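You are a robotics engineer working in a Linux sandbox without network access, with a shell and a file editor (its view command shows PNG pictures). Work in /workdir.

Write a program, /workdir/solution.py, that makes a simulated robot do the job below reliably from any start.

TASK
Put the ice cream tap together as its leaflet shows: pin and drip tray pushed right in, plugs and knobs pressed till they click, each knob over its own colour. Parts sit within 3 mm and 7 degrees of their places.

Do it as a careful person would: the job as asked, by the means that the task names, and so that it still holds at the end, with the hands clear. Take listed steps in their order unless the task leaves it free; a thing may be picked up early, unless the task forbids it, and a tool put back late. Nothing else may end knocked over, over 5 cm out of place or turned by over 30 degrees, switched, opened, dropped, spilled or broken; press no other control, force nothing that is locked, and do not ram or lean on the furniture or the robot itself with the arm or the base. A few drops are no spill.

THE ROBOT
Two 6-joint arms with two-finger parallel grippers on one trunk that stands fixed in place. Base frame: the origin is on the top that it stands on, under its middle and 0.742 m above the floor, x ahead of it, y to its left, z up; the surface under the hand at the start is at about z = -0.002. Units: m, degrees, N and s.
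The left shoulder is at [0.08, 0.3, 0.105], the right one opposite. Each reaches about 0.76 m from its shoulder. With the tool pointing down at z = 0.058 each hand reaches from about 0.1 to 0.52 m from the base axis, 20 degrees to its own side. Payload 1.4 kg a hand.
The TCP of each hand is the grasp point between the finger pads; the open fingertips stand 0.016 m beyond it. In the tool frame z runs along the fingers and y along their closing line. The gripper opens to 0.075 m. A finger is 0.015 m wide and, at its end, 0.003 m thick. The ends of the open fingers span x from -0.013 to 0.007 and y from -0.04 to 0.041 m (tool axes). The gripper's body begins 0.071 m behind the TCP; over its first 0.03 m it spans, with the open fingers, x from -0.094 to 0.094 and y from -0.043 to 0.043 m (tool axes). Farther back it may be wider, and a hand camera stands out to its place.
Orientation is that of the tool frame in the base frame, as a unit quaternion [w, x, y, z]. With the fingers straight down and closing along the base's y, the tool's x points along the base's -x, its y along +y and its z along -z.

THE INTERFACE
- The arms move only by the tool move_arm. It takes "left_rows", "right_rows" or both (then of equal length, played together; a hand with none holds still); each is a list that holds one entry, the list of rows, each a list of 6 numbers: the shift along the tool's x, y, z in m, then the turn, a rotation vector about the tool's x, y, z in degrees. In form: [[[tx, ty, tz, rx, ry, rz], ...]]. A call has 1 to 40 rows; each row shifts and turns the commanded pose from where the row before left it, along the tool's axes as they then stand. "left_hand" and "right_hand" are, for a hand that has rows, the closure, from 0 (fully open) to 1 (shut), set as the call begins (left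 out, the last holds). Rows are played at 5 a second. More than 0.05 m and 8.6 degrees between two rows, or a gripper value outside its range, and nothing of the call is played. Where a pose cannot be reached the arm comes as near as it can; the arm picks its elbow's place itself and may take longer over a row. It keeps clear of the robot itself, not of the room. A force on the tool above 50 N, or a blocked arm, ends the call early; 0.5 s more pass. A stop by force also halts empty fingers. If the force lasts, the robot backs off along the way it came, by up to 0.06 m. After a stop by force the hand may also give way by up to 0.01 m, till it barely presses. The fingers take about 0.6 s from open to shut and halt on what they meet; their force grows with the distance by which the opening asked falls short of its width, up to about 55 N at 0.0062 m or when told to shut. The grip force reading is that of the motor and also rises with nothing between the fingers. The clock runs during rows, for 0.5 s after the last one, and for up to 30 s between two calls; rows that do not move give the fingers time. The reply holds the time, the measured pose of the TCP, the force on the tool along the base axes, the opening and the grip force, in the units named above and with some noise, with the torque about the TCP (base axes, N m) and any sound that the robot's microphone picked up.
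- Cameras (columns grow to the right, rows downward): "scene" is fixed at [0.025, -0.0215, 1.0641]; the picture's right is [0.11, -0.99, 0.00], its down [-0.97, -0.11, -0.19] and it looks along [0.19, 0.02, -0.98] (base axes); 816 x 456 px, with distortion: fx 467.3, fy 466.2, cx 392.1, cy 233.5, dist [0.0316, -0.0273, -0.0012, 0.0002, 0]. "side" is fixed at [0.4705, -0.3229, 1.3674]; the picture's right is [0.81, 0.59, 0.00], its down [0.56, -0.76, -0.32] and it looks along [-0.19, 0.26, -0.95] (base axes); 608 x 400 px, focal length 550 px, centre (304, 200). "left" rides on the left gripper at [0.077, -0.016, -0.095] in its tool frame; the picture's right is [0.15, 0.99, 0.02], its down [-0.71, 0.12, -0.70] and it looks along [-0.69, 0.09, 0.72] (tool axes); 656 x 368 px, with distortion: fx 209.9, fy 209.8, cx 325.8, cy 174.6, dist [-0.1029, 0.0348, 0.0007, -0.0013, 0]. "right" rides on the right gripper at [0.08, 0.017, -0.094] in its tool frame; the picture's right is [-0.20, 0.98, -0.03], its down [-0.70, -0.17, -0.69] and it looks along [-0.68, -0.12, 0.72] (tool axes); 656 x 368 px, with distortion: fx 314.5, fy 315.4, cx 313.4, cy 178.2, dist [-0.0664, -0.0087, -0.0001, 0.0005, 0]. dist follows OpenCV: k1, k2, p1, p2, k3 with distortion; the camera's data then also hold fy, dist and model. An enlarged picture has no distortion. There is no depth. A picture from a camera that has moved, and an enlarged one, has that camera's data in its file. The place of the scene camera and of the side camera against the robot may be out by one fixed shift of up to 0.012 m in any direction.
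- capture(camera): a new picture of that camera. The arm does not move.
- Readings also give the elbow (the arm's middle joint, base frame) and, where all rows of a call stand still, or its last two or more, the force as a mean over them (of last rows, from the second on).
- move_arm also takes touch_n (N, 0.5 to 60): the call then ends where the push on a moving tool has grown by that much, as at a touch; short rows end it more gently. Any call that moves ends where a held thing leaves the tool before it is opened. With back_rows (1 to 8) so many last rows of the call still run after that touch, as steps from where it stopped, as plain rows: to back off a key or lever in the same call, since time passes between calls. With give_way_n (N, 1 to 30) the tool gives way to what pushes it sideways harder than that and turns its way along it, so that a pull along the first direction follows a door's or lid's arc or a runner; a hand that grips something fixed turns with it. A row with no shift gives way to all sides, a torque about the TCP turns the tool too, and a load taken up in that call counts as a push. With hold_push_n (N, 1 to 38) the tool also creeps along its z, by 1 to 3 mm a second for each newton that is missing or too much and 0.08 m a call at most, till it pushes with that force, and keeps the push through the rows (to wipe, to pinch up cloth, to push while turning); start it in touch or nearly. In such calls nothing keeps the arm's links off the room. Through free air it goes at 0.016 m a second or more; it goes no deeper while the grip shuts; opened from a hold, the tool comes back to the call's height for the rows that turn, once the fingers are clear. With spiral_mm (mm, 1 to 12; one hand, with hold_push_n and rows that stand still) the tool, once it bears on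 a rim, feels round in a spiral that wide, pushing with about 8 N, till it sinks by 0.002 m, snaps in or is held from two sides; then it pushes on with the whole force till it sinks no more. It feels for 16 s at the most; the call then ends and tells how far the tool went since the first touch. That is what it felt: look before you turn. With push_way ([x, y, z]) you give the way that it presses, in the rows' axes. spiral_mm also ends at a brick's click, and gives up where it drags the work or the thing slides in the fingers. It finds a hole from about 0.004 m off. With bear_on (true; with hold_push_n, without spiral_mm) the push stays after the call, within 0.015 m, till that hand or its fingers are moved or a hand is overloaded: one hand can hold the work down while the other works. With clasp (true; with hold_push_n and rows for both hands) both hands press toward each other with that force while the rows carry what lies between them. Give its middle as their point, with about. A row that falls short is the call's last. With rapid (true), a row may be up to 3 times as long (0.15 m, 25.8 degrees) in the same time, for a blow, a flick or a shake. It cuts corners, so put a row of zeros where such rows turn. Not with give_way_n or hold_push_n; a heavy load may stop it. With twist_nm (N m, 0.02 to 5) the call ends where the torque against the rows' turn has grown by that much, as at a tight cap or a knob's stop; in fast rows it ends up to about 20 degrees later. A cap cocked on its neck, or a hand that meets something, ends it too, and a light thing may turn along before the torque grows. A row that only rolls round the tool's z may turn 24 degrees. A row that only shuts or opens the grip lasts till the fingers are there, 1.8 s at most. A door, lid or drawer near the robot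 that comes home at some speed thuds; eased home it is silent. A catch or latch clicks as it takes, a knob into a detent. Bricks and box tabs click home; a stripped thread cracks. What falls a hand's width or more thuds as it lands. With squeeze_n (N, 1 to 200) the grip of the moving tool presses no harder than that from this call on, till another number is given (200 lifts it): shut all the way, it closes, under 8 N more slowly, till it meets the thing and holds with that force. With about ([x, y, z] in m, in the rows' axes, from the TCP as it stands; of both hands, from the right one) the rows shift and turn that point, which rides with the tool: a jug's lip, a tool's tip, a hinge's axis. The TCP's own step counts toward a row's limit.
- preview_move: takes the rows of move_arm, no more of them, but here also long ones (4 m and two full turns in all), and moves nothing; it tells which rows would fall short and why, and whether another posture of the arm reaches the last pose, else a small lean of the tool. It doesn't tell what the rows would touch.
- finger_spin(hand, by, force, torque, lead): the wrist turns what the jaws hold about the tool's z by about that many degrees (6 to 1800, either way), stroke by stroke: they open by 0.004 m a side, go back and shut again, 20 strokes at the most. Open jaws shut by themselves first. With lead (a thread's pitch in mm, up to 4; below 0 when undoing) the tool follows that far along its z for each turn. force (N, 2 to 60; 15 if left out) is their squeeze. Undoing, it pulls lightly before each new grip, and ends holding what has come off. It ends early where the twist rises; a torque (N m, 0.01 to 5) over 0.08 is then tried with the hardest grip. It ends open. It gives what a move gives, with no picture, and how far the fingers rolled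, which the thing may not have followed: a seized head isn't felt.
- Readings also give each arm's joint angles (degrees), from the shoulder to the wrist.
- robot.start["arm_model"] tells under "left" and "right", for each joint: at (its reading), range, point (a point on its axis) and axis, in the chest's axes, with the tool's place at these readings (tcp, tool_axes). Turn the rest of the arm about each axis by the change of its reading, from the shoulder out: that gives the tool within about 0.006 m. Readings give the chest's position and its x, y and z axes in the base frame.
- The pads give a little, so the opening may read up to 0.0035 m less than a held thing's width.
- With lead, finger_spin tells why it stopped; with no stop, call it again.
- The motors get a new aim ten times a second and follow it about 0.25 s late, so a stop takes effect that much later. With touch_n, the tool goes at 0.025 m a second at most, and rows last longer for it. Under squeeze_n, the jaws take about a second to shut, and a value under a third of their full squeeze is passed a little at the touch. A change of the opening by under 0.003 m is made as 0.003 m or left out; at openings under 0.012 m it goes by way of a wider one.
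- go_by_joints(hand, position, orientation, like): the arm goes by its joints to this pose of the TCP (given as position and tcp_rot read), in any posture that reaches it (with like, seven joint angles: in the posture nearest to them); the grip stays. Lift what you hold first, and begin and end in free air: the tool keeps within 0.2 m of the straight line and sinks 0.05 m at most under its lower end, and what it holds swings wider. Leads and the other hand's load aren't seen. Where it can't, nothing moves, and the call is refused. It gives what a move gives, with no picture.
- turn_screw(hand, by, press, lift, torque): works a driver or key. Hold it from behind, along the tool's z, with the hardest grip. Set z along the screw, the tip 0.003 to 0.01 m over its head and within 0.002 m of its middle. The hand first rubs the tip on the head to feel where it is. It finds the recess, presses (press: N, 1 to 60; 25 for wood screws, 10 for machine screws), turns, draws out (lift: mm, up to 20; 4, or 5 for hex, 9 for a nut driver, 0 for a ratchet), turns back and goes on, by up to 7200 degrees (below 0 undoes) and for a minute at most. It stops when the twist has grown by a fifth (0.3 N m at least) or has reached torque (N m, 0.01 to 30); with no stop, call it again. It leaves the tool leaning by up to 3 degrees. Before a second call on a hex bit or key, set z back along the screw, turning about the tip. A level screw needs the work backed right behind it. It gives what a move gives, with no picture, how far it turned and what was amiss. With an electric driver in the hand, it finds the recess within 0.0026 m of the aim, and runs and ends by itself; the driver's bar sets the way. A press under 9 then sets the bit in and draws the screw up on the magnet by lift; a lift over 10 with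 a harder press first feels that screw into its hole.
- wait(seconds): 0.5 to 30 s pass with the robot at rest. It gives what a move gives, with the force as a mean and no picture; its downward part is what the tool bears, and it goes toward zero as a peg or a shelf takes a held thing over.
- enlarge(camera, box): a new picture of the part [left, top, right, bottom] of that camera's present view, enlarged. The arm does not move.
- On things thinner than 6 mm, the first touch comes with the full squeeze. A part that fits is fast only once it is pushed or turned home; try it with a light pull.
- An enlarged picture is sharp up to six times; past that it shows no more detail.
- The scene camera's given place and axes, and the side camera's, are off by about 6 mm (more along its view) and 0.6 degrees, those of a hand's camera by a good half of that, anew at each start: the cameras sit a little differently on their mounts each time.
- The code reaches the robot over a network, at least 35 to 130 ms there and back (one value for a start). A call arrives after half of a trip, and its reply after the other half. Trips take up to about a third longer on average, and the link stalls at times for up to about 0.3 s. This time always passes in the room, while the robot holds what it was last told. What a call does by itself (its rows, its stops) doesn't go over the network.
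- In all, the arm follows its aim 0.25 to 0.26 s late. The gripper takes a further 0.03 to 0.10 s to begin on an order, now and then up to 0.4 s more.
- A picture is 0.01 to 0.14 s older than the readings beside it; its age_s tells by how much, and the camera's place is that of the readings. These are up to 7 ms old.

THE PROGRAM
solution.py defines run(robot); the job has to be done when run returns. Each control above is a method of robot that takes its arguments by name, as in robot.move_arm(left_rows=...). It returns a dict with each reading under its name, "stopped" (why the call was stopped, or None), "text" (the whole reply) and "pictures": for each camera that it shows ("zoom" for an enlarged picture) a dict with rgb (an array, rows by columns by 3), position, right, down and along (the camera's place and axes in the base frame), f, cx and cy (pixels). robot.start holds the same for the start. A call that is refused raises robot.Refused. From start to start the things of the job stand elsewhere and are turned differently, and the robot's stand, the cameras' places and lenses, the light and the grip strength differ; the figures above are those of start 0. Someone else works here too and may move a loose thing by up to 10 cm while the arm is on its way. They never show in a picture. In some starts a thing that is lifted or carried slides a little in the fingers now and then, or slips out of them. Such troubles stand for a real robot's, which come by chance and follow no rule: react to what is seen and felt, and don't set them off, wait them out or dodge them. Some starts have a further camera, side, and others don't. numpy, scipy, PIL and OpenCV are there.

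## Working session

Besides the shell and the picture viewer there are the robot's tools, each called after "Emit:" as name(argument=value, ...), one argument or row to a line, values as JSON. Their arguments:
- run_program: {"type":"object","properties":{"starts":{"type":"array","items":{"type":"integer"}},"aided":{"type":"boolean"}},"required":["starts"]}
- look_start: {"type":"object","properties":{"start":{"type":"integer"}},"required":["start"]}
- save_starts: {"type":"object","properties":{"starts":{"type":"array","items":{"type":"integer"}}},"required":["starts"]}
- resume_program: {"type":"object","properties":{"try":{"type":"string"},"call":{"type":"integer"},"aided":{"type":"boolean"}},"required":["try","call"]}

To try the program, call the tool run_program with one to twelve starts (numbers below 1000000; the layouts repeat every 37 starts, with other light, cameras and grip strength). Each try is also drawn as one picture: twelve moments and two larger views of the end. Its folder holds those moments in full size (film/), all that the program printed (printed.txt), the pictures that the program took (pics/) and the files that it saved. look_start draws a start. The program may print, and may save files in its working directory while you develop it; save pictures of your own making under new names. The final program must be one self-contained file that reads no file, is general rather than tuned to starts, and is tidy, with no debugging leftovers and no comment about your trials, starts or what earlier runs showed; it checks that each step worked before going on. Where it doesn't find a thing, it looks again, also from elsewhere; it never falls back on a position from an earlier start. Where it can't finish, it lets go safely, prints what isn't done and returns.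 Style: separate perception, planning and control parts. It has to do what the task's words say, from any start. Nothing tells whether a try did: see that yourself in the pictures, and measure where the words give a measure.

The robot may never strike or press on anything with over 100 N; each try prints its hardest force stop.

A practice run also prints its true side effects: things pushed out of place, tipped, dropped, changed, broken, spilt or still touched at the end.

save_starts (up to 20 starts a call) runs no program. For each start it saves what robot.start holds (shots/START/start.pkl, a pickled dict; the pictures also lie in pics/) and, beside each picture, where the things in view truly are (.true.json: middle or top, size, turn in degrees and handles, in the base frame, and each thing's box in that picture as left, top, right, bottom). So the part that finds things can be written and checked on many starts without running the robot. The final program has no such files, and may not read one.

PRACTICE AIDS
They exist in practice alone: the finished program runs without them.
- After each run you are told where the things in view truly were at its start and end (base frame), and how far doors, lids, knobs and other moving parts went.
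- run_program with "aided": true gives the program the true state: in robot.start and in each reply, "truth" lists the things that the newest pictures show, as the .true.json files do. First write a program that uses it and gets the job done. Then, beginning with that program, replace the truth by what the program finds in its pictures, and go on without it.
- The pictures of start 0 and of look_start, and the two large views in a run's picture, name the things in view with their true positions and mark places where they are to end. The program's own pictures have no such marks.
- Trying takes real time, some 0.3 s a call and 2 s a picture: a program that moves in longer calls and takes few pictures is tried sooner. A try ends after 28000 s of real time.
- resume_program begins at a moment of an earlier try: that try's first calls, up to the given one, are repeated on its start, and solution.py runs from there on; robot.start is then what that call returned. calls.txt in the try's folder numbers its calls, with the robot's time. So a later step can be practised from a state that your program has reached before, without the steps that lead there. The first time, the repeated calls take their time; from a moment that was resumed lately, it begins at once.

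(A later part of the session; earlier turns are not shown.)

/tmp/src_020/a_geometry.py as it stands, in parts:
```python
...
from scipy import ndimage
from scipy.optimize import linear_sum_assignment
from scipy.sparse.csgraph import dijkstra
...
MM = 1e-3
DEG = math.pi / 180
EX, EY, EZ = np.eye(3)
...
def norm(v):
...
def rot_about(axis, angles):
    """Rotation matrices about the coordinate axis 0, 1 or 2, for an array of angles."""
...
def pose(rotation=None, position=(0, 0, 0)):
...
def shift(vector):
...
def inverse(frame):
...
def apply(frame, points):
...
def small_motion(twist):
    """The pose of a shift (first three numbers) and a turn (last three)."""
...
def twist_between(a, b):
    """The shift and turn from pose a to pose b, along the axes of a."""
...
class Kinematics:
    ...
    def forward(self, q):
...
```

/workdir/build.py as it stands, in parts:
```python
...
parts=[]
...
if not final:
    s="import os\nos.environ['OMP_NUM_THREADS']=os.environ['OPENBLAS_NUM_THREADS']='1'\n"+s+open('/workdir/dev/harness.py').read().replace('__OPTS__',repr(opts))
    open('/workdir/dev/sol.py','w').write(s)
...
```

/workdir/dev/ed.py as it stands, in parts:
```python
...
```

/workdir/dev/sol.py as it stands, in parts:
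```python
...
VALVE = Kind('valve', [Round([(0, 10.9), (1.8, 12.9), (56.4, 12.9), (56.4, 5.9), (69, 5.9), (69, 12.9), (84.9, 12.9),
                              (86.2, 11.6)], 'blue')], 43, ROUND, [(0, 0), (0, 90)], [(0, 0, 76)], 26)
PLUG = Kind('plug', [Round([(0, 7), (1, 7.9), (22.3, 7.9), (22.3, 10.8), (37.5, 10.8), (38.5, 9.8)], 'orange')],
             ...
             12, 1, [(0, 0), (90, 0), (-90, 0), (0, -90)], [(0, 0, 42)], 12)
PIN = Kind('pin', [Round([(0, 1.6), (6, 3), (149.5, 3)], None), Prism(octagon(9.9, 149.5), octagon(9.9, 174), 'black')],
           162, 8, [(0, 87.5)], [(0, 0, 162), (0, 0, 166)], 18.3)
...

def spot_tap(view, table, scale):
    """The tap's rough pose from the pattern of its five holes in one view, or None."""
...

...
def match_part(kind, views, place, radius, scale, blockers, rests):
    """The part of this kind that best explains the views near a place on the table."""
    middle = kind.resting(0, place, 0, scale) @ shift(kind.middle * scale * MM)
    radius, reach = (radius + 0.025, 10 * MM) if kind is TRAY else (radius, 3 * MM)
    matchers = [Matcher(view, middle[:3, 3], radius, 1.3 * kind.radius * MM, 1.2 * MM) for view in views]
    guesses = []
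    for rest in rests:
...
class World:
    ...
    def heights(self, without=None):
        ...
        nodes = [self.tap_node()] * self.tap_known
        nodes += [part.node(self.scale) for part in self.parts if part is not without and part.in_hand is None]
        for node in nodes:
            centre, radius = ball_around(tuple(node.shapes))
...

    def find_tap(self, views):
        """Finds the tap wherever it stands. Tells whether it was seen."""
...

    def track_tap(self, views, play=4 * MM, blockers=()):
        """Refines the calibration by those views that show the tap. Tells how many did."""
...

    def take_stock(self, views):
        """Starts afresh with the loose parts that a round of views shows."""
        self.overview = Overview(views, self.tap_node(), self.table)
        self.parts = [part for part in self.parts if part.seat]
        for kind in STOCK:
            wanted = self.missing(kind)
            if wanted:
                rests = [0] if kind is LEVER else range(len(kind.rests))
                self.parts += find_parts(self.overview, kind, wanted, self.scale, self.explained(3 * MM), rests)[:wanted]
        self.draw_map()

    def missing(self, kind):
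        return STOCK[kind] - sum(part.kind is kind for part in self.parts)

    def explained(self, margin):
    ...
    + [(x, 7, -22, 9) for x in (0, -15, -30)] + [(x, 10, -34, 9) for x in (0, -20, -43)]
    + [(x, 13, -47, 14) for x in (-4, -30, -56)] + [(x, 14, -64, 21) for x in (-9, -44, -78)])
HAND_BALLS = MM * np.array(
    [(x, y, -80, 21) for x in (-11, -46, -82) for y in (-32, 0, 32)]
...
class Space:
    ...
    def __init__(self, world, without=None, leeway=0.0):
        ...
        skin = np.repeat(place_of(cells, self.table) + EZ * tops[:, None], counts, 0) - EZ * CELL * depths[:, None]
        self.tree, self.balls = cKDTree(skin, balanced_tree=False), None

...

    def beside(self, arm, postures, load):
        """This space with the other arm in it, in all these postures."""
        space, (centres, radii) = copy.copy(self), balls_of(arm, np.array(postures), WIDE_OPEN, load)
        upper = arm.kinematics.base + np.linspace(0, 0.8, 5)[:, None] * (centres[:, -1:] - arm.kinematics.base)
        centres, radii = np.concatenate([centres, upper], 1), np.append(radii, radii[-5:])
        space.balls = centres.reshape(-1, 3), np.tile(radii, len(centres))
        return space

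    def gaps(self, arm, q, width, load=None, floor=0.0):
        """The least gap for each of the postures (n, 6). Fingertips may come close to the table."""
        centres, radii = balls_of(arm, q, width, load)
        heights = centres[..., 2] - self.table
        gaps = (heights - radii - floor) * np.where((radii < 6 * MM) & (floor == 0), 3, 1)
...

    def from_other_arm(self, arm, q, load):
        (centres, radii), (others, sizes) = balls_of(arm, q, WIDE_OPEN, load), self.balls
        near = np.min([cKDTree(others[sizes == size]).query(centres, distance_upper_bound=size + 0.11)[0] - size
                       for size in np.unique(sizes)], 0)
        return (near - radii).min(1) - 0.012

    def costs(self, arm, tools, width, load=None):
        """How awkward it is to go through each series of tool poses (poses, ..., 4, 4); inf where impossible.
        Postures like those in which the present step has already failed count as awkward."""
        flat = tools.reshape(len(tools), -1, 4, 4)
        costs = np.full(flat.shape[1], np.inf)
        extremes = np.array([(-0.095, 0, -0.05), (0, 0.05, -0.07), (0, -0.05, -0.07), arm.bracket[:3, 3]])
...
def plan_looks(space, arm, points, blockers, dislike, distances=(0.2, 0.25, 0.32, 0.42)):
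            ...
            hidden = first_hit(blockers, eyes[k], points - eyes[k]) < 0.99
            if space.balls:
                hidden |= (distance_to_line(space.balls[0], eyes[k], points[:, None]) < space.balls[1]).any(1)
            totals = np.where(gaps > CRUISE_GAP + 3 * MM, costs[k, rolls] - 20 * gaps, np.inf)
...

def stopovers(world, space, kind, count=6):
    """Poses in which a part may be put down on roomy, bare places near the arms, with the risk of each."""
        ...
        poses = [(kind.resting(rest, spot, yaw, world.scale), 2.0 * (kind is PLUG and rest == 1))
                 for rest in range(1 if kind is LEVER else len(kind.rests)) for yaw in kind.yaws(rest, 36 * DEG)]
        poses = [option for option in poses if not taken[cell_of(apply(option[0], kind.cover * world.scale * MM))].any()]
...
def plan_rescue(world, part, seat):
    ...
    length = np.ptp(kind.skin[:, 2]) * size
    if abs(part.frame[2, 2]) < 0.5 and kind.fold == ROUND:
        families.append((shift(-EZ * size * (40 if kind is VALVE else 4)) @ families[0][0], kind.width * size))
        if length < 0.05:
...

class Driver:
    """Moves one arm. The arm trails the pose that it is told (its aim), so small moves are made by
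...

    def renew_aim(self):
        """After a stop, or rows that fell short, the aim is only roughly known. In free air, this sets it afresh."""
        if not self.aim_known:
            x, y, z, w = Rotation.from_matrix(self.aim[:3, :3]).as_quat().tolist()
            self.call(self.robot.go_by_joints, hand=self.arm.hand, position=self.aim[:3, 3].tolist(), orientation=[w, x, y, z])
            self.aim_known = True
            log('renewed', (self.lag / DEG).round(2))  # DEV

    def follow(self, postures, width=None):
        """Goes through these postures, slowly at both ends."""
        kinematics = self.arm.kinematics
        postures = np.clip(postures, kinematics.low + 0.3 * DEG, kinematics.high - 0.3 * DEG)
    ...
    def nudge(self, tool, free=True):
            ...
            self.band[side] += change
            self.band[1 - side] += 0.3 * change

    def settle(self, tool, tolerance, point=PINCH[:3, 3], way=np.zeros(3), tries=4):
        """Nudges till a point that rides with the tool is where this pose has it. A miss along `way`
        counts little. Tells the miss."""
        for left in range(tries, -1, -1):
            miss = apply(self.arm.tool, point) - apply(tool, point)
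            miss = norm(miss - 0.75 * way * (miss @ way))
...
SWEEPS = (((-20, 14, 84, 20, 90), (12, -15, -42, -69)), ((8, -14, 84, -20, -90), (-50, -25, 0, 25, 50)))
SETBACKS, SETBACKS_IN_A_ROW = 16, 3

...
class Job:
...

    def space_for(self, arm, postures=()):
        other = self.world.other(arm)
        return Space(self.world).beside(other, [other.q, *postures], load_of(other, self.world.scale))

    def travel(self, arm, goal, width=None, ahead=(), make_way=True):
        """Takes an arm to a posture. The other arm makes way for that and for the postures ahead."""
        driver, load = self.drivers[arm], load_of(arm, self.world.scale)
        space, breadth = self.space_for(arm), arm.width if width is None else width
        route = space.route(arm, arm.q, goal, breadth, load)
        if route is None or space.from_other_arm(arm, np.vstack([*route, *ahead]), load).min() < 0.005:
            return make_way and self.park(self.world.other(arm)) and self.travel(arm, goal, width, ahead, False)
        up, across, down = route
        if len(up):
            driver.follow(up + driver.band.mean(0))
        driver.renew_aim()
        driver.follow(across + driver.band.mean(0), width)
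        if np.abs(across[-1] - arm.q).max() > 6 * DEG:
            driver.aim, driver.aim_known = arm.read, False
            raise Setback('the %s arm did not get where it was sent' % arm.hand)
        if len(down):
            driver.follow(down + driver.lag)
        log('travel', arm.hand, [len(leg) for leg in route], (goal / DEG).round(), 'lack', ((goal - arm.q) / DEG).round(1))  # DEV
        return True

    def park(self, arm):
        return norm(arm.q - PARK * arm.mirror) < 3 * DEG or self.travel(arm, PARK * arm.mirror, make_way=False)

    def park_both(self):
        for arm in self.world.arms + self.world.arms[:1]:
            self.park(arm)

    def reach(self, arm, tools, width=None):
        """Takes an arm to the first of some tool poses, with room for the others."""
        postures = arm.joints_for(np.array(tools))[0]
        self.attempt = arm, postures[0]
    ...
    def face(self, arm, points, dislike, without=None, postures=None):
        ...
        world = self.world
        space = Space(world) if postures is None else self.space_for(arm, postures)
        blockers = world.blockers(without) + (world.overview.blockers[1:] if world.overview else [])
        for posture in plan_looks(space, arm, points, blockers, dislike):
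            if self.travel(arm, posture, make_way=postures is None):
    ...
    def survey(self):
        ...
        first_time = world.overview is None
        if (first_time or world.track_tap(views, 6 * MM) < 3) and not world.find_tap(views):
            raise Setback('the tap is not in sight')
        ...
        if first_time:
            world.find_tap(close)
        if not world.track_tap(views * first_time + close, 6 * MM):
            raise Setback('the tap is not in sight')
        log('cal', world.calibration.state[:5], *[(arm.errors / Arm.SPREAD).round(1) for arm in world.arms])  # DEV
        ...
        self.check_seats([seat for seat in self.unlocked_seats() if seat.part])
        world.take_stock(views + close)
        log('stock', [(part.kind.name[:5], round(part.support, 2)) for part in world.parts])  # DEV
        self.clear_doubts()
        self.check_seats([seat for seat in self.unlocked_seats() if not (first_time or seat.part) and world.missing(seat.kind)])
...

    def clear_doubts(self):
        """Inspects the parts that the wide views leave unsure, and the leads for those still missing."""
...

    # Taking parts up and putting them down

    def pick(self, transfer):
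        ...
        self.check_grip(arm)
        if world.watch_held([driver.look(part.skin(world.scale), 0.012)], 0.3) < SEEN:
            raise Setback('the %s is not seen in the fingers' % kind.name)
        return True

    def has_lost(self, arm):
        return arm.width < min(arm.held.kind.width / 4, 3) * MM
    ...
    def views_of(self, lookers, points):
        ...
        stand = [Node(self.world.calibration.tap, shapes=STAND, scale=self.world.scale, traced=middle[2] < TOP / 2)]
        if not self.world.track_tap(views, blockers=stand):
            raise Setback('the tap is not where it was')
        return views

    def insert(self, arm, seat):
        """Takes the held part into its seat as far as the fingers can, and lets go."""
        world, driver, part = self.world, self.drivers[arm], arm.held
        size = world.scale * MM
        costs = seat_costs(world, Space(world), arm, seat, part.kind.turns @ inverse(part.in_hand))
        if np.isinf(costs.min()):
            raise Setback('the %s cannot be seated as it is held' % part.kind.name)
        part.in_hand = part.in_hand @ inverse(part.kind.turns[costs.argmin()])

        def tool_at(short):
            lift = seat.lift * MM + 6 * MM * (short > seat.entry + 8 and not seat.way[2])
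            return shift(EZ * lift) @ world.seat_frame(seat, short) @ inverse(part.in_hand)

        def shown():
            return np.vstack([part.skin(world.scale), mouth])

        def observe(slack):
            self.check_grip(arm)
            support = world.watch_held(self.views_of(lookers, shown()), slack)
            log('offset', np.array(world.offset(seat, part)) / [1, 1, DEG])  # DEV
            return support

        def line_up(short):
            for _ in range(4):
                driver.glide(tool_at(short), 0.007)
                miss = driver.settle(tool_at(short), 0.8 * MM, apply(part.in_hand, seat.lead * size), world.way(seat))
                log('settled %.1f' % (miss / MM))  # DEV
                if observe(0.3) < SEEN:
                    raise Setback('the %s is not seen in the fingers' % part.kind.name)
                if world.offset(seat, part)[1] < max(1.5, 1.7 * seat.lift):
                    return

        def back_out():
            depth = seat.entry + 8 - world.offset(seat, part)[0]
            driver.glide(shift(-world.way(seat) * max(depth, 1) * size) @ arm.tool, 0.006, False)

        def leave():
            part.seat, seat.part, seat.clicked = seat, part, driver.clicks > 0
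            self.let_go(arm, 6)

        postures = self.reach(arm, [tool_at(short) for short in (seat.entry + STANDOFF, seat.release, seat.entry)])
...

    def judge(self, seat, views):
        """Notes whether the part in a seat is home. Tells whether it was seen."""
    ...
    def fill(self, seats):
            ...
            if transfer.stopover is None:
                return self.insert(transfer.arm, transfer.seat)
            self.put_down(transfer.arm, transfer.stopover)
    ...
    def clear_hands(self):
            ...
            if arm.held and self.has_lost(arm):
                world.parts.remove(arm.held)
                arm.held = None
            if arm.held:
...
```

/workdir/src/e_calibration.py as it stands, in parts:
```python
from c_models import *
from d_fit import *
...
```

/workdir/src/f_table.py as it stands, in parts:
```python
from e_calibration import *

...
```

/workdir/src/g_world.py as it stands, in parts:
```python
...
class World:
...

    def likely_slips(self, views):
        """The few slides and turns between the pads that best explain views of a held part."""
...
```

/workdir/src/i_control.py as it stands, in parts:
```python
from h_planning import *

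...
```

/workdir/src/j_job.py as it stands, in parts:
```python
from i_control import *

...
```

```bash
cd /workdir && cat > tmp/e.py <<'E'
import sys;sys.path.insert(0,'/workdir/dev')
from ed import *
# --- stock
between('g_world','    def take_stock(','    def missing(','''    def take_stock(self, views):
        """Starts afresh with the loose parts that a round of views shows. Gives those known before."""
        untouched, former = self.overview is None, [part for part in self.parts if not part.seat]
        self.overview = Overview(views, self.tap_node(), self.table)
        self.parts = [part for part in self.parts if part.seat]
        for kind in STOCK:
            wanted = self.missing(kind)
            if wanted:
                rests = [0] if kind is LEVER and untouched else range(len(kind.rests))
                self.parts += find_parts(self.overview, kind, wanted, self.scale, self.explained(3 * MM), rests)[:wanted]
        self.draw_map()
        return former

''')
sub('f_table','''    middle = kind.resting(0, place, 0, scale) @ shift(kind.middle * scale * MM)
    radius, reach = (radius + 0.025, 10 * MM) if kind is TRAY else (radius, 3 * MM)
''','''    middle = kind.resting(0, place, 0, scale) @ shift(kind.middle * scale * MM)
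    radius += 0.025 * (kind is TRAY) + 0.015 * (kind is LEVER and len(rests) > 1)
    reach = 10 * MM if kind is TRAY else 3 * MM
''')
sub('g_world','''        nodes += [part.node(self.scale) for part in self.parts if part is not without and part.in_hand is None]
''','''        parts = [part for part in self.parts if part is not without and part.in_hand is None]
        nodes += [part.node(self.scale) for part in parts]
        if not any(part.kind is PIN and part.seat for part in self.parts):
            nodes += [Node(part.frame, shapes=LEVER_BERTH, scale=self.scale) for part in parts if part.kind is LEVER and part.seat]
''')
sub('c_models','''PIN = Kind(''','''LEVER_BERTH = [Round([(25, 10), (68, 10)], None)]
PIN = Kind(''')
sub('c_models',"43, ROUND, [(0, 0), (0, 90)], [(0, 0, 76)], 26)","43, ROUND, [(0, 0), (0, 90), (0, 180)], [(0, 0, 76)], 26)")
# --- planning
sub('h_planning','''    + [(x, 13, -47, 14) for x in (-4, -30, -56)] + [(x, 14, -64, 21) for x in (-9, -44, -78)])''',
'''    + [(x, 13, -47, 14) for x in (-4, -30, -56)] + [(x, 14, -64, 21) for x in (-9, -44, -78)]
    + [(-18, 3, -5, 5.5), (-28, 5, -16, 5.5), (-37, 8.5, -28, 9), (-50, 11, -40, 9)])''')
between('h_planning','    def beside(','    def gaps(','''    def beside(self, arm, postures, load):
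        """This space with the other arm in it, in all these postures: as it is, and as it reads."""
        space = copy.copy(self)
        space.balls = []
        for as_read in (False, True):
            centres, radii = balls_of(arm, np.array(postures), WIDE_OPEN, None if as_read else load, as_read)
            upper = arm.kinematics.base + np.linspace(0, 0.8, 5)[:, None] * (centres[:, -1:] - arm.kinematics.base)
            centres, radii = np.concatenate([centres, upper], 1), np.append(radii, radii[-5:])
            space.balls.append((centres.reshape(-1, 3), np.tile(radii, len(centres))))
        return space

''')
between('h_planning','    def from_other_arm(','    def costs(','''    def from_other_arm(self, arm, q, load):
        """The robot itself keeps the arms well apart by their readings."""
        gaps = []
        for as_read, (others, sizes) in enumerate(self.balls):
            centres, radii = balls_of(arm, q, WIDE_OPEN, None if as_read else load, as_read)
            near = np.min([cKDTree(others[sizes == size]).query(centres, distance_upper_bound=size + 0.14)[0] - size
                           for size in np.unique(sizes)], 0)
            gaps.append((near - radii).min(1) - (0.042 if as_read else 0.012))
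        return np.min(gaps, 0) + self.closeness

''')
sub('h_planning','self.tree, self.balls = cKDTree(skin, balanced_tree=False), None','self.tree, self.balls, self.closeness = cKDTree(skin, balanced_tree=False), [], 0.0')
sub('h_planning','''            if space.balls:
                hidden |= (distance_to_line(space.balls[0], eyes[k], points[:, None]) < space.balls[1]).any(1)''','''            for centres, radii in space.balls[:1]:
                hidden |= (distance_to_line(centres, eyes[k], points[:, None]) < radii).any(1)''')
sub('h_planning','''for rest in range(1 if kind is LEVER else len(kind.rests))''','''for rest in range({LEVER: 1, VALVE: 2}.get(kind, len(kind.rests)))''')
sub('h_planning','''    if abs(part.frame[2, 2]) < 0.5 and kind.fold == ROUND:
''','''    if kind is VALVE:
        families.append((kind.flip(world.scale) @ families[0][0], kind.width * size))
    if abs(part.frame[2, 2]) < 0.5 and kind.fold == ROUND:
''')
# --- control
between('i_control','    def renew_aim(','    def follow(','''    def renew_aim(self):
        """After a stop, or rows that fell short, the aim is only roughly known. In free air, this sets it afresh."""
        if not self.aim_known:
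            x, y, z, w = Rotation.from_matrix(self.aim[:3, :3]).as_quat().tolist()
            with contextlib.suppress(Setback):
                self.call(self.robot.go_by_joints, hand=self.arm.hand, position=self.aim[:3, 3].tolist(),
                          orientation=[w, x, y, z])
                self.aim_known = True
            log('renewed', self.aim_known, (self.lag / DEG).round(2))  # DEV

''')
sub('i_control','''            self.band[1 - side] += 0.3 * change
''','''            self.band[1 - side] += 0.3 * change
        strain = norm((self.aim - arm.kinematics.forward(arm.q + np.clip(self.lag, *self.band)))[:3, 3])
        if free and strain > 6 * MM: log('strain %.1f' % (strain / MM), arm.force)  # DEV
        if free and strain > 15 * MM:
            self.relax()
            raise Setback('the %s hand meets something' % arm.hand)
''')
sub('i_control','''class Driver:''','''class Slipped(Setback):
    """The held part lies so differently in the fingers that the way to its seat has to be planned afresh."""


class Driver:''')
# --- job
between('j_job','    def space_for(','    def park(','''    def space_for(self, arm, postures=()):
        """The space around an arm, with the other arm in it. Arms that are already close may stay so."""
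        other = self.world.other(arm)
        space = Space(self.world).beside(other, [other.q, *postures], load_of(other, self.world.scale))
        space.closeness = max(0.01 - space.from_other_arm(arm, arm.q[None], load_of(arm, self.world.scale))[0], 0.0)
        return space

    def travel(self, arm, goal, width=None, ahead=(), make_way=True):
        """Takes an arm to a posture. The other arm makes way for that and for the postures ahead."""
        driver, load = self.drivers[arm], load_of(arm, self.world.scale)
        for swing in (None, 0, 40 * DEG)[:3 if make_way else 1]:
            if swing is None or self.park(self.world.other(arm), swing) or self.park(arm):
                space = self.space_for(arm)
                route = space.route(arm, arm.q, goal, arm.width if width is None else width, load)
                if route and space.from_other_arm(arm, np.vstack(route), load).min() > 0.005 \\
                        and space.from_other_arm(arm, np.vstack([goal, *ahead]), load).min() > 0.012:
                    break
        else:
            return False
        up, across, down = route
        if len(up):
            driver.follow(up + driver.band.mean(0))
        driver.renew_aim()
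        driver.follow(across + driver.band.mean(0), width)
        if np.abs(across[-1] - arm.q).max() > 6 * DEG:
            driver.aim, driver.aim_known = arm.read, False
            raise Setback('the %s arm did not get where it was sent' % arm.hand)
        driver.renew_aim()
        if len(down):
            driver.follow(down + driver.lag)
        log('travel', arm.hand, [len(leg) for leg in route], (goal / DEG).round(), 'lack', ((goal - arm.q) / DEG).round(1))  # DEV
        return True

''')
between('j_job','    def park(','    def park_both(','''    def park(self, arm, swing=0.0):
        """Takes an arm to its place of rest, swung outward by so much."""
        goal = (PARK + swing * np.eye(6)[0]) * arm.mirror
        return norm(arm.q - goal) < 3 * DEG or self.travel(arm, goal, make_way=False)

''')
sub('j_job','''        space = Space(world) if postures is None else self.space_for(arm, postures)
''','''        space = Space(world) if postures is None else self.space_for(arm, postures)
        space.closeness = 0.0
''')
sub('j_job','world.track_tap(views, 6 * MM) < 3','len(world.track_tap(views, 6 * MM, SURE)) < 3')
sub('j_job','''        if not world.track_tap(views * first_time + close, 6 * MM):
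            raise Setback('the tap is not in sight')''','''        if len(set(world.track_tap(views * first_time + close, 6 * MM, SURE))) < 2 * first_time:
            raise Setback('the tap is not seen by both hands')''')
sub('j_job','''        world.take_stock(views + close)
''','''        former = world.take_stock(views + close)
''')
sub('j_job','self.clear_doubts()','self.clear_doubts(former)')
between('j_job','    def clear_doubts(','    # Taking parts up','''    def clear_doubts(self, former):
        """Inspects the parts that the wide views leave unsure. For those still missing, it inspects where
        they were before, and where the wide views show something like them."""
        world = self.world
        for part in [part for kind in STOCK for part in world.loose(kind) if part.support < 0.5]:
            seen = self.inspect(part.kind, part.middle(world.scale), part)
            world.parts = [other for other in world.parts if other is not part] + [seen] * bool(seen)
            world.draw_map()
        for kind in [kind for kind in STOCK if world.missing(kind)]:
            taken = world.explained(8 * MM)
            before = [part.middle(world.scale) * [1, 1, 0] + EZ * world.table for part in former if part.kind is kind]
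            before = [place for place in before if not taken[cell_of(place)]]
            leads = [place for place in world.overview.leads(kind, taken)
                     if min(norm(place - arm.kinematics.base) for arm in world.arms) < 0.65]
            near = before[0] if before else world.calibration.tap[:3, 3]
            for place in before + sorted(leads[:8], key=lambda place: norm(place - near))[:4]:
                seen = self.inspect(kind, place) if world.missing(kind) else None
                if seen and not world.explained(0)[cell_of(seen.middle(world.scale))]:
                    world.parts.append(seen)
                    world.draw_map()

''')
sub('j_job','''        if world.watch_held([driver.look(part.skin(world.scale), 0.012)], 0.3) < SEEN:
''','''        if not self.watch_hand(arm):
''')
sub('j_job','''        world.watch_held([driver.look(part.skin(world.scale), 0.012)], 0.3)
''','''        self.watch_hand(arm)
''')
sub('j_job','''    def has_lost(self, arm):''','''    def watch_hand(self, arm):
        return self.world.watch_held([self.drivers[arm].look(arm.held.skin(self.world.scale), 0.02)], 0.3)

    def has_lost(self, arm):''')
sub('j_job','''        if not self.world.track_tap(views, blockers=stand):
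''','''        if not self.world.track_tap(views, 4 * MM, 0.38, stand) and len(views) != 1:
''')
between('j_job','    def insert(','    def judge(','''    def insert(self, arm, seat):
        """Takes the held part into its seat as far as the fingers can, and lets go."""
        world, driver, part = self.world, self.drivers[arm], arm.held
        size, planned = world.scale * MM, plan_seating(world, arm, seat)
        if planned is None:
            raise Setback('the %s cannot be seated as it is held' % part.kind.name)
        part.in_hand = planned

        def tool_at(short):
            lift = seat.lift * MM + 6 * MM * (short >= seat.entry + 8 and not seat.way[2])
            return shift(EZ * lift) @ world.seat_frame(seat, short) @ inverse(part.in_hand)

        def shown():
            return np.vstack([part.skin(world.scale), mouth])

        def observe(slack):
            self.check_grip(arm)
            seen = world.watch_held(self.views_of(lookers, shown()), slack)
            log('offset', np.array(world.offset(seat, part)) / [1, 1, DEG])  # DEV
            return seen

        def go_to(short, tolerance):
            slip = twist_between(inverse(planned) @ PINCH, inverse(part.in_hand) @ PINCH)
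            if norm(slip[:3]) > 6 * MM or norm(slip[3:]) > 8 * DEG:
                raise Slipped('the %s keeps slipping in the fingers' % part.kind.name)
            driver.glide(tool_at(short), 0.007)
            miss = driver.settle(tool_at(short), tolerance, apply(part.in_hand, seat.lead * size), world.way(seat))
            log('settled %.1f' % (miss / MM))  # DEV

        def line_up(short):
            if world.offset(seat, part)[0] > seat.entry + 8 and not seat.way[2]:
                go_to(max(world.offset(seat, part)[0], seat.entry + 12), 2 * MM)
                go_to(seat.entry + 8, 3 * MM)
            for _ in range(4):
                go_to(short, 0.8 * MM)
                if not observe(0.3):
                    raise Setback('the %s is not seen in the fingers' % part.kind.name)
                if world.offset(seat, part)[1] < max(1.5, 1.7 * seat.lift):
                    return

        def back_out():
            depth = seat.entry + 8 - world.offset(seat, part)[0]
            driver.glide(shift(-world.way(seat) * max(depth, 1) * size) @ arm.tool, 0.006, False)

        def leave():
            part.seat, seat.part, seat.clicked = seat, part, driver.clicks > 0
            self.let_go(arm, 6)

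        postures = self.reach(arm, [tool_at(short) for short in (seat.entry + STANDOFF, seat.release, seat.entry)])
        mouth = apply(world.seat_frame(seat, seat.entry + 2), seat.lead * size)
        near = part.kind.cover[np.linalg.norm(part.kind.cover - seat.lead, axis=1) < 45]
        points = np.vstack([apply(world.seat_frame(seat, seat.entry + 3), near * size), [mouth] * 5])
        lookers = self.post_witness(arm, postures, points, part)
        if not observe(1):
            raise Setback('the %s is not seen in the fingers' % part.kind.name)
        start = seat.entry + 4
        length = start - seat.release + 0.5
        marks = [mark for mark in (2, 4, 6, 8.5, 11.5, 15, *range(19, 200, 5)) if mark < length - 1] + [length] * 2
        try:
            for _ in range(4):
                line_up(start)
                driver.clicks = 0
                driver.feed(tool_at(start), world.way(seat), np.array(marks) * size,
                            sideways=seat.sideways @ world.calibration.tap[:3, :3].T)
                driver.relax()
                observe(0.3)
                short, beside, turned = world.offset(seat, part)
                if short < seat.caught and beside < 6 and turned < 12 * DEG:
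                    break
                back_out()
                observe(0.6)
            else:
                raise Setback('the %s does not go in' % part.kind.name)
        except Setback:
            with contextlib.suppress(Setback):
                back_out()
            if world.offset(seat, part)[0] < seat.entry - 2:
                leave()
            raise
        leave()
        self.judge(seat, self.views_of(lookers, shown()))

    def deliver(self, arm, seat):
        for _ in range(2):
            with contextlib.suppress(Slipped):
                self.insert(arm, seat)
            if not arm.held:
                return
        self.insert(arm, seat)

''')
sub('j_job','return self.insert(transfer.arm, transfer.seat)','return self.deliver(transfer.arm, transfer.seat)')
sub('j_job','''                world.parts.remove(arm.held)
                arm.held = None''','''                world.drop(arm)''')
sub('g_world','''    def likely_slips(''','''    def drop(self, arm):
        """Takes the part that has left a hand to lie on the table below it."""
        part, arm.held = arm.held, None
        part.frame, part.in_hand = shift(EZ * (self.table - part.skin(self.scale)[:, 2].min())) @ part.frame, None

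    def likely_slips(''')
sub('h_planning','''def stopovers(''','''def plan_seating(world, arm, seat):
    """Of the held part's poses in the hand that look the same, the one in which it is best seated, or None."""
    options = arm.held.in_hand @ inverse(arm.held.kind.turns)
    for leeway in (0, 2 * MM):
        costs = seat_costs(world, Space(world, leeway=leeway), arm, seat, inverse(options))
        if np.isfinite(costs.min()):
            return options[costs.argmin()]
    return None


def stopovers(''')
E
python3 tmp/e.py && python3 build.py && sed -n '/^def inverse/,/^def apply/p' src/a_geometry.py && cat > tmp/a.py <<'E'
import sys;sys.path.insert(0,'/workdir/dev')
from sol import *
import sol,time,glob
for n in ('0481','0488','0497','0505','0513'):
    w,a,k=undump(f'runs/020_start2/dbg/{n}_watch_held.pkl');t=time.time();w.watch_held(*a);print(time.time()-t)
for n in ('0393',):
    w,a,k=undump(f'runs/020_start7/dbg/{n}_watch_held.pkl');t=time.time();w.watch_held(*a);print(time.time()-t)
# first survey again
w,views=undump('runs/020_start1/dbg/0056_survey.pkl')
for a in w.arms: a.errors=np.zeros(30)
w.calibration=Calibration(w.arms);w.shapes=tap_shapes();w.flavours=None
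for a in w.arms: w.calibration.set_bracket(a,find_bracket(a,[v for v in views[:18] if v.arm is a]))
out=[];sol.log=lambda *a: out.append(a[1][0]+str(a[2])[1:])
t=time.time();w.find_tap(views[:18]);out.append('|');w.find_tap(views[18:]);out.append('|');w.track_tap(views,6*MM,SURE);print(*out,time.time()-t,w.calibration.state[:5],[(a.errors/Arm.SPREAD).round(1)[:6] for a in w.arms])
E
python3 tmp/a.py
```

```text
2881 lines
def inverse(frame):
    turned = np.swapaxes(frame[..., :3, :3], -1, -2)
    return pose(turned, -(turned @ frame[..., :3, 3:])[..., 0])


def apply(frame, points):
held 0.69 121 [-6.1  0.2 16.2  1.9  1.2 -5.6] [0.21 0.26 0.43 0.69 0.25 0.18 0.21]
0.5957965850830078
held 0.5 169 [-8.8 -0.1 15.3 -0.1 13.5 -0.3] [0.26 0.28 0.5  0.31 0.26 0.28 0.31]
2.0824718475341797
held 0.64 191 [-8.5 -0.3 15.9  0.7 28.7 -2.1] [0.27 0.3  0.64 0.3  0.31 0.3  0.3 ]
1.9690396785736084
held 0.62 203 [-5.7  0.9 20.9 -0.2 79.8 -9.4] [0.25 0.21 0.62 0.23 0.28 0.27 0.25]
1.8871650695800781
held 0.69 83 [-5.9  0.  21.6 -1.7 84.5 -3.5] [0.28 0.34 0.22 0.69 0.28 0.28 0.2 ]
0.5686385631561279
held 0.55 160 [  41.6   -1.    72.9 -156.3    0.2   89.2] [0.43 0.43 0.43 0.36 0.38 0.34 0.2  0.55]
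1.8728752136230469
l.37 l.36 l.33 l.38 l.42 l.36 l.38 l.19 l.19 l.27 l.39 l.34 l.35 l.32 l.36 l.36 l.34 l.33 l.27 l.25 l.34 l.45 l.42 l.36 l.24 l.21 l.22 l.29 l.26 l.31 l.4 l.38 l.37 l.31 r.68 r.78 | l.31 l.25 l.23 l.29 l.33 l.36 l.27 l.19 l.2 l.21 l.29 l.28 l.27 l.29 l.34 l.23 l.19 r.76 | l.11 l.17 l.25 l.16 l.22 r.81 r.68 r.76 r.78 l.11 l.13 l.13 r.68 r.73 r.76 3.381864070892334 [ 0.405  0.043 -0.006  0.042  1.002] [array([0., 0., 0., 0., 0., 0.]), array([ 0.1,  0.1, -0.1, -0.2, -0.6,  0.2])]
```

```bash
cd /workdir && cat > tmp/a.py <<'E'
import sys;sys.path.insert(0,'/workdir/dev')
from sol import *
import sol,time,glob
w,views=undump('runs/020_start1/dbg/0056_survey.pkl')
for a in w.arms: a.errors=np.zeros(30)
w.calibration=Calibration(w.arms);w.shapes=tap_shapes();w.flavours=None
for a in w.arms: w.calibration.set_bracket(a,find_bracket(a,[v for v in views[:18] if v.arm is a]));print((a.errors/Arm.SPREAD)[-6:])
k=0
for i,v in enumerate(views):
    v.anchor();r=spot_tap(v,0,1)
    if r is not None:
        print(i,v.arm.hand,r[:3,3],heading(r[:3,0])/DEG)
        if v.arm.hand=='left':
            H.opts['show']=f'tmp/s{k}.jpg';k+=1;show('',[v],[Node(r,shapes=w.shapes)])
E
python3 tmp/a.py; python3 dev/m.py 280 1500 tmp/s[012].jpg
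```

```text
[-0.189 -0.751  0.048  0.04  -0.088 -0.046]
[-0.105 -0.238  0.686  0.113  0.143  0.034]
2 left [0.394 0.062 0.041] 7.410744553962994
3 left [0.381 0.043 0.026] 8.478585225983839
12 right [ 0.395  0.048 -0.021] 3.774726500335677
14 right [ 0.395  0.05  -0.007] 2.5864328266120027
20 left [0.39  0.035 0.018] 8.92332969975005
23 right [ 0.399  0.044 -0.013] 2.638569516641116
```

View /workdir/tmp/m.png

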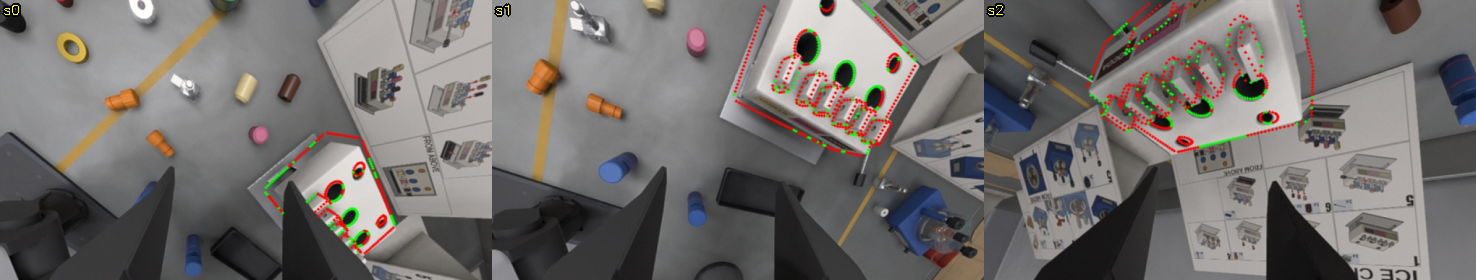

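```bash
cd /workdir && sed -n 1,22p src/a_geometry.py && cat > tmp/e.py <<'E'
import sys;sys.path.insert(0,'/workdir/dev')
from ed import *
between('e_calibration','def spot_tap(',None,'''def hole_patterns(places, radii, scale):
    """The few best ways to pair discs with four or five of the tap's holes: pairs, origin, turn and growth."""
    holes, patterns = (HOLES[:, 0] + 1j * HOLES[:, 1]) * scale * MM, []
    for (i, j), (a, b) in itertools.product(itertools.permutations(range(len(places)), 2), ((0, 2), (0, 4), (2, 3))):
        turn = (places[j] - places[i]) / (holes[b] - holes[a])
        if 0.7 < abs(turn) < 1.4:
            origin = places[i] - turn * holes[a]
            misses = np.hypot(np.abs((origin + turn * holes)[:, None] - places),
                              1.5 * (HOLES[:, 2:] * scale * MM * abs(turn) - radii)) / (12 * MM)
            pairs = tuple((hole, row.argmin()) for hole, row in enumerate(misses) if row.min() < 1)
            if len(pairs) >= 4:
                patterns.append((np.minimum(misses.min(1), 1.2).sum(), pairs, origin, turn))
    distinct = {}
    for _, pairs, origin, turn in sorted(patterns, key=lambda pattern: pattern[0]):
        distinct.setdefault(pairs, (np.array(pairs), origin, turn))
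    return list(distinct.values())[:3]


def spot_tap(view, table, scale):
    """The tap's rough pose from the pattern of its five holes in one view, or None."""
    height, eye, best = table + TOP * scale * MM, view.camera.frame[:3, 3], (12.0, None)
    places, radii = dark_discs(view, height)
    for pairs, origin, turn in hole_patterns(places, radii, scale):
        top = pose(rot_about(2, np.angle(turn)), eye + (np.array([origin.real, origin.imag, height]) - eye) / abs(turn))
        holes, discs = HOLES[pairs[:, 0]] * [1, 1, 0] * scale * MM, places[pairs[:, 1]]

        def misses(twist):
            flat = view.on_level(view.project(apply(top @ small_motion(twist), holes)), height)
            return np.r_[(flat[:, 0] - discs.real) / MM, (flat[:, 1] - discs.imag) / MM, twist[3:5] / (6 * DEG)]

        found = least_squares(misses, np.zeros(6), loss='soft_l1')
        frame = top @ small_motion(found.x) @ shift(-EZ * TOP * scale * MM)
        best = min(best, (found.cost + 3 * (len(HOLES) - len(pairs)), frame), key=lambda option: option[0])
    return best[1]
''')
sub('a_geometry','import linear_sum_assignment','import least_squares, linear_sum_assignment')
E
python3 tmp/e.py && python3 build.py && cat > dev/resurvey.py <<'E'
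import sys;sys.path.insert(0,'/workdir/dev')
from sol import *
import sol,time,glob
for d in sys.argv[1:]:
    w,views=undump(sorted(glob.glob(d+'/dbg/*_survey.pkl'))[0])
    for v in views: v.__dict__.setdefault('other_hand',[])
    for a in w.arms: a.errors=np.zeros(30)
    w.calibration=Calibration(w.arms);w.shapes=tap_shapes();w.flavours=None
    for a in w.arms: w.calibration.set_bracket(a,find_bracket(a,[v for v in views[:18] if v.arm is a]))
    out=[];sol.log=lambda *a: out.append(a[1][0]+str(a[2])[2:])
    t=time.time();w.find_tap(views[:18]);out.append('|');w.find_tap(views[18:]);out.append('|');w.track_tap(views,6*MM,SURE);print(d,*out,round(time.time()-t),w.calibration.state[:5],[(a.errors/DEG).round(1)[:6] for a in w.arms])
E
python3 dev/resurvey.py runs/020_start* runs/015_start0
```

```text
import contextlib
import copy
import functools
import itertools
import math

import cv2
import numpy as np
from scipy import ndimage
from scipy.optimize import linear_sum_assignment
from scipy.sparse.csgraph import dijkstra
from scipy.spatial import cKDTree
from scipy.spatial.transform import Rotation

# ======================================================================================
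# Geometry and kinematics
# ======================================================================================

MM = 1e-3
DEG = math.pi / 180
EX, EY, EZ = np.eye(3)
HANDS = ('left', 'right')
2894 lines
runs/020_start1 l83 l75 r68 r78 | l73 l77 r76 | l83 l75 l81 l71 l72 r81 r68 r76 r79 l75 l73 l77 r68 r73 r76 2 [ 0.39   0.06  -0.008  0.081  1.004] [array([ 1.7, -0.1,  0.3,  4.4,  0.9,  3.5]), array([ 2. ,  0.3, -0.2, -0.5, -1.7,  0.9])]
runs/020_start2 l73 l65 r77 r73 | r79 | l84 l73 l72 l65 l68 r74 r77 r77 r74 r78 l68 l71 l68 r78 r79 r79 2 [ 0.379 -0.038 -0.009  0.021  0.995] [array([-0.2, -0.2, -0.3, -0.7,  2. , -0.1]), array([ 0.4,  0.7, -0.2, -1.9, -1.4, -4.7])]
runs/020_start3 l82 l75 r7 r74 r73 r66 | l83 r16 r13 r13 r14 r15 r16 r17 r14 r11 r12 r11 r13 r16 r15 r16 r16 r17 r76 | l88 l82 l75 l75 l77 r7 r74 r73 r66 r8 l83 l78 l81 r62 r76 r76 3 [ 0.404 -0.084 -0.006 -0.188  1.006] [array([ 0.6, -0.3,  0.1, -0.7, -2.2, -2.7]), array([-0.5,  0.3, -0.2, -1. ,  1.9, -2.5])]
runs/020_start5 l85 l76 l73 r74 r76 r75 | l73 l78 | l84 l76 l78 l73 l7 r74 r76 r77 r75 r66 l73 l76 l78 r69 r77 r75 2 [ 0.421 -0.022 -0.003  0.261  0.951] [array([ 0.8, -0.6, -0.5, -1. , -0.1, -0.7]), array([ 0.7,  0.3, -0.5, -3.3, -0.6,  0.1])]
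runs/020_start7 r74 r11 r1 r1 r13 r1 r11 r11 r11 r12 r13 r12 r14 r13 r13 r11 r1 r11 | l77 l79 r7 r77 | l77 l67 l75 l76 r78 r74 r76 r72 r76 r72 l77 l73 l79 r7 r77 r74 3 [ 0.417 -0.109 -0.004  0.211  1.079] [array([ 0.9, -0.3,  0.2,  3.8, -0.5,  0.3]), array([ 1.1,  0.1,  0.1,  0.6, -1. , -1.4])]
runs/020_start9 l77 l7 l68 r74 r79 | l65 r79 | l77 l7 l73 l68 l61 r82 r74 r77 r79 r82 l65 l67 l66 r66 r76 r79 2 [ 0.405 -0.006 -0.003  0.013  1.003] [array([-1.2, -0.1, -0.2, -2.5, -0.5,  0.8]), array([-1.2, -0.2, -0.2,  2.3, -0.6, -0.6])]
runs/015_start0 l81 l79 l75 | l2 l15 l18 l17 l13 l14 l15 l17 l17 l14 l15 l13 l14 l15 l15 l17 l15 r75 | l24 l25 l44 l18 l14 r15 r23 r29 r77 l13 l21 l17 r75 r79 r76 2 [ 0.387  0.021 -0.004  0.19   0.986] [array([ 0. ,  0.4, -0.1, -2.3,  0.2,  3.3]), array([-0. , -0. , -0. , -0.5,  0.5, -2.3])]
```

```bash
cd /workdir && cat > tmp/e.py <<'E'
import sys;sys.path.insert(0,'/workdir/dev')
from ed import *
between('g_world','    def find_tap(','    def track_tap(','''    def find_tap(self, views, moved=True):
        """Finds the tap wherever it stands. Tells whether it was seen."""
        sightings, frame = [], None
        for view in views:
            view.anchor()
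            rough = None if self.overview else spot_tap(view, self.table, self.scale)
            if rough is None and self.tap_known:
                rough = frame if self.overview and len(sightings) > 1 else self.match_tap(view)
            found = None if rough is None else self.seek_tap(view, rough)
            if found:
                sightings, frame = sightings + [found], rough
        if sightings and moved:
            before = self.calibration.tap
            self.calibration.state[[0, 1, 3]] = *frame[:2, 3], heading(frame[:3, 0])
            self.calibration.loosen_tap(0.05)
            self.carry_with_tap(before)
            self.tap_known = True
        self.absorb(sightings, 6)
        return bool(sightings)

''')
sub('j_job','world.find_tap(close)','world.find_tap(close, moved=False)')
sub('j_job','SETBACKS, SETBACKS_IN_A_ROW = 16, 3','SETBACKS, SETBACKS_IN_A_ROW = 20, 4')
E
python3 tmp/e.py && python3 build.py tmax=3000 && python3 dev/resurvey.py runs/020_start[12] runs/015_start0 && cat > tmp/a.py <<'E'
import sys;sys.path.insert(0,'/workdir/dev')
from sol import *
import sol,time,glob,collections
R=collections.defaultdict(list)
for f in sorted(glob.glob('runs/020_start[359]/dbg/*_watch_held.pkl')):
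    w,a,k=undump(f);o=[];sol.log=lambda *x:o.append(x);name=a[0][0].arm.held.kind.name
    w.watch_held(*a);x=o[-1];R[name].append(x[1])
    if abs(x[1]-x[4][0])>.02 or x[1]<.42: print(f[13:24],name,len(a[0]),*x[1:])
for n,v in R.items(): print(n,np.percentile(v,[0,10,50]))
E
python3 tmp/a.py
```

```text
2895 lines
runs/020_start1 l83 l75 r68 r78 | l75 l73 l77 r67 r73 r76 | l83 l75 l81 l71 l72 r81 r68 r76 r79 l75 l73 l77 r63 r73 r76 6 [ 0.39   0.059 -0.007  0.081  1.004] [array([ 1.7, -0. ,  0.2,  4.4,  0.9,  3.4]), array([ 1.9,  0.2, -0.1, -0.5, -1.7,  0.9])]
runs/020_start2 l73 l13 l13 l13 l12 l12 l11 l14 l13 l14 l14 l11 l11 l11 l11 l1 l13 l14 l65 r77 r13 r14 r15 r12 r15 r14 r13 r13 r14 r14 r14 r15 r15 r15 r15 r13 r12 r73 | l68 l71 l68 r78 r79 r79 | l85 l73 l72 l65 l68 r74 r77 r77 r74 r78 l68 l71 l68 r78 r79 r79 9 [ 0.379 -0.038 -0.009  0.022  0.995] [array([-0.2, -0.2, -0.4, -0.5,  1.9, -0.1]), array([ 0.4,  0.7, -0.3, -1.9, -1.4, -4.8])]
runs/015_start0 l81 l79 l75 r19 r18 r15 r15 r14 r19 r19 r18 r16 r13 r1 r13 r15 r22 r17 r18 r17 | l2 l15 l18 l17 l13 l14 l15 l17 l17 l14 l15 l13 l14 l15 l15 l17 l15 l76 l79 r75 r79 r76 | l8 l79 l83 l75 l68 r78 r75 r8 r77 l77 l76 l79 r76 r79 r76 9 [ 0.393  0.016 -0.005  0.182  0.986] [array([-0.6,  0.1,  0. , -2.4,  0.1,  3.3]), array([-0.7, -0.2, -0.1, -0.7,  0.5, -2.7])]
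t3/dbg/0226 plug 1 0.68 48 [-2.3  0.4  3.8 -0.  15.9 -0.1] [0.45 0.46 0.68 0.11 0.12 0.12 0.09]
t3/dbg/0293 plug 1 0.62 91 [ 2.3 -0.4 -1.  -0.2  0.5 -0.3] [0.53 0.62 0.46 0.44 0.46 0.45]
t3/dbg/0324 plug 1 0.66 46 [-1.9 -0.3  2.   0.4 14.3  0.4] [0.5  0.58 0.62 0.66 0.14 0.07 0.11]
t3/dbg/0727 cocoa knob 1 0.62 75 [-1.   0.3  3.5 -0.2 14.6 -0.3] [0.5  0.49 0.62 0.12 0.14 0.09 0.14]
t3/dbg/0731 cocoa knob 1 0.68 53 [-0.4  0.3  2.8 -0.5 13.6 -0.5] [0.43 0.44 0.68 0.18 0.2  0.2  0.17]
t3/dbg/0935 berry knob 2 0.7 73 [ 0.1  0.8  0.5 -0.   0.1  0.2] [0.56 0.7  0.7  0.21 0.3  0.28 0.24]
t3/dbg/1054 drip tray 1 0.86 79 [ 0.4  0.  -1.   0.1  0.1  0.1] [0.77 0.86]
t5/dbg/0076 valve 1 0.62 105 [ 0.2 -0.6  0.2 -0.3 -0.2  0.3] [0.55 0.62 0.62 0.54 0.27 0.3  0.23]
t5/dbg/0233 plug 1 0.66 99 [ 3.4  0.1 -0.9 -0.2  0.2  0.4] [0.47 0.66 0.66 0.17 0.2  0.36 0.16]
t5/dbg/0293 plug 1 0.48 59 [-1.9  0.1  3.3  0.1 -3.3  0.5] [0.4  0.44 0.48 0.31 0.46 0.45 0.37]
t5/dbg/0329 plug 2 0.39 84 [ 0.1  0.1  0.1 -0.   1.2 -0.1] [0.39 0.39 0.38 0.32 0.13 0.08 0.11 0.19]
t5/dbg/0345 plug 2 0.6 36 [ 0.6 -0.1 -0.8 -0.   3.4 -0. ] [0.48 0.6  0.6  0.37 0.12 0.16 0.08]
t5/dbg/0386 lever 1 0.7 129 [-1.3 -0.6  0.9 -1.2  0.4 -1.2] [0.61 0.7 ]
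t5/dbg/0412 lever 2 0.7 82 [-0.4  0.5  0.4  0.5  0.2  0.5] [0.6  0.69 0.7  0.33 0.29 0.25 0.24]
t5/dbg/0552 lever 1 0.68 133 [ 0.3 -0.4 -0.7  0.3 -0.   0.5] [0.6  0.68 0.68 0.24 0.3  0.31 0.25]
t5/dbg/0596 lever 1 0.69 100 [-0.6 -0.4 -0.2  0.5  0.9  0.8] [0.54 0.69 0.68 0.4  0.32 0.36 0.39]
t5/dbg/0866 cocoa knob 1 0.47 61 [-1.3 -0.4  0.8 -0.3  0.1 -0.1] [0.38 0.47 0.36 0.07 0.07 0.05]
t5/dbg/0898 cocoa knob 1 0.74 116 [ 0.4 -0.6 -0.6 -0.1  0.4  0.6] [0.63 0.74]
t5/dbg/0962 berry knob 1 0.72 117 [-0.  -0.5 -0.7  0.1  0.4  0.3] [0.63 0.72]
t5/dbg/0982 berry knob 2 0.66 67 [0.2 0.4 0.2 0.  0.  0.1] [0.56 0.66 0.66 0.34 0.33 0.29 0.22]
t5/dbg/1086 vanilla knob 1 0.59 62 [ 0.2 -0.4 -0.7  0.2 -0.1  0.1] [0.47 0.58 0.31 0.59 0.46 0.27 0.2 ]
t9/dbg/0121 valve 1 0.61 106 [-3.6  0.4  3.8  0.7  0.8 -0.5] [0.45 0.59 0.61 0.3  0.29 0.31 0.29]
t9/dbg/0159 valve 2 0.4 47 [ 0.1  0.  -0.1 -0.  -0.1  0. ] [0.4  0.46 0.39 0.26 0.2  0.15 0.28]
t9/dbg/0239 plug 2 0.47 29 [ 0.1  0.3  0.3 -0.2 -0.8  0.6] [0.36 0.47 0.46 0.43 0.25 0.36 0.29]
t9/dbg/0253 plug 2 0.35 8 [-1.5  0.  -0.4 -0.   1.2  0. ] [0.26 0.35 0.09 0.03 0.19 0.15 0.11]
t9/dbg/0564 lever 2 0.64 138 [-0.3  0.3 -0.8  0.9  4.7  0.9] [0.55 0.63 0.64 0.27 0.28 0.28 0.23]
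t9/dbg/0571 lever 2 0.59 134 [-1.4 -0.7  1.2  1.5  3.6  0.9] [0.41 0.59 0.59 0.26 0.23 0.26 0.31]
t9/dbg/0590 lever 2 0.65 138 [-1.  -0.3  0.   1.   6.1  1.1] [0.36 0.63 0.65 0.27 0.26 0.29 0.26]
t9/dbg/0608 lever 2 0.62 136 [-2.1 -0.4  0.5  0.1 12.9  0.4] [0.23 0.39 0.62 0.23 0.26 0.27 0.21]
t9/dbg/0870 cocoa knob 2 0.38 85 [-0.  -0.   0.2  0.   0.3 -0. ] [0.38 0.43 0.43 0.2  0.11 0.13 0.14]
t9/dbg/0911 berry knob 1 0.4 79 [-0.3 -0.   0.   0.1  0.4 -0. ] [0.4  0.41 0.3  0.38 0.34 0.4  0.24]
t9/dbg/1079 drip tray 1 0.72 90 [ 0.5  0.2 -0.6 -0.1 -0.4  0.4] [0.63 0.72]
valve [0.4   0.494 0.59 ]
plug [0.35  0.451 0.51 ]
lever [0.52  0.598 0.65 ]
pin [0.51  0.535 0.615]
cocoa knob [0.38  0.448 0.62 ]
berry knob [0.4   0.482 0.605]
vanilla knob [0.44  0.462 0.56 ]
drip tray [0.52  0.551 0.645]
```

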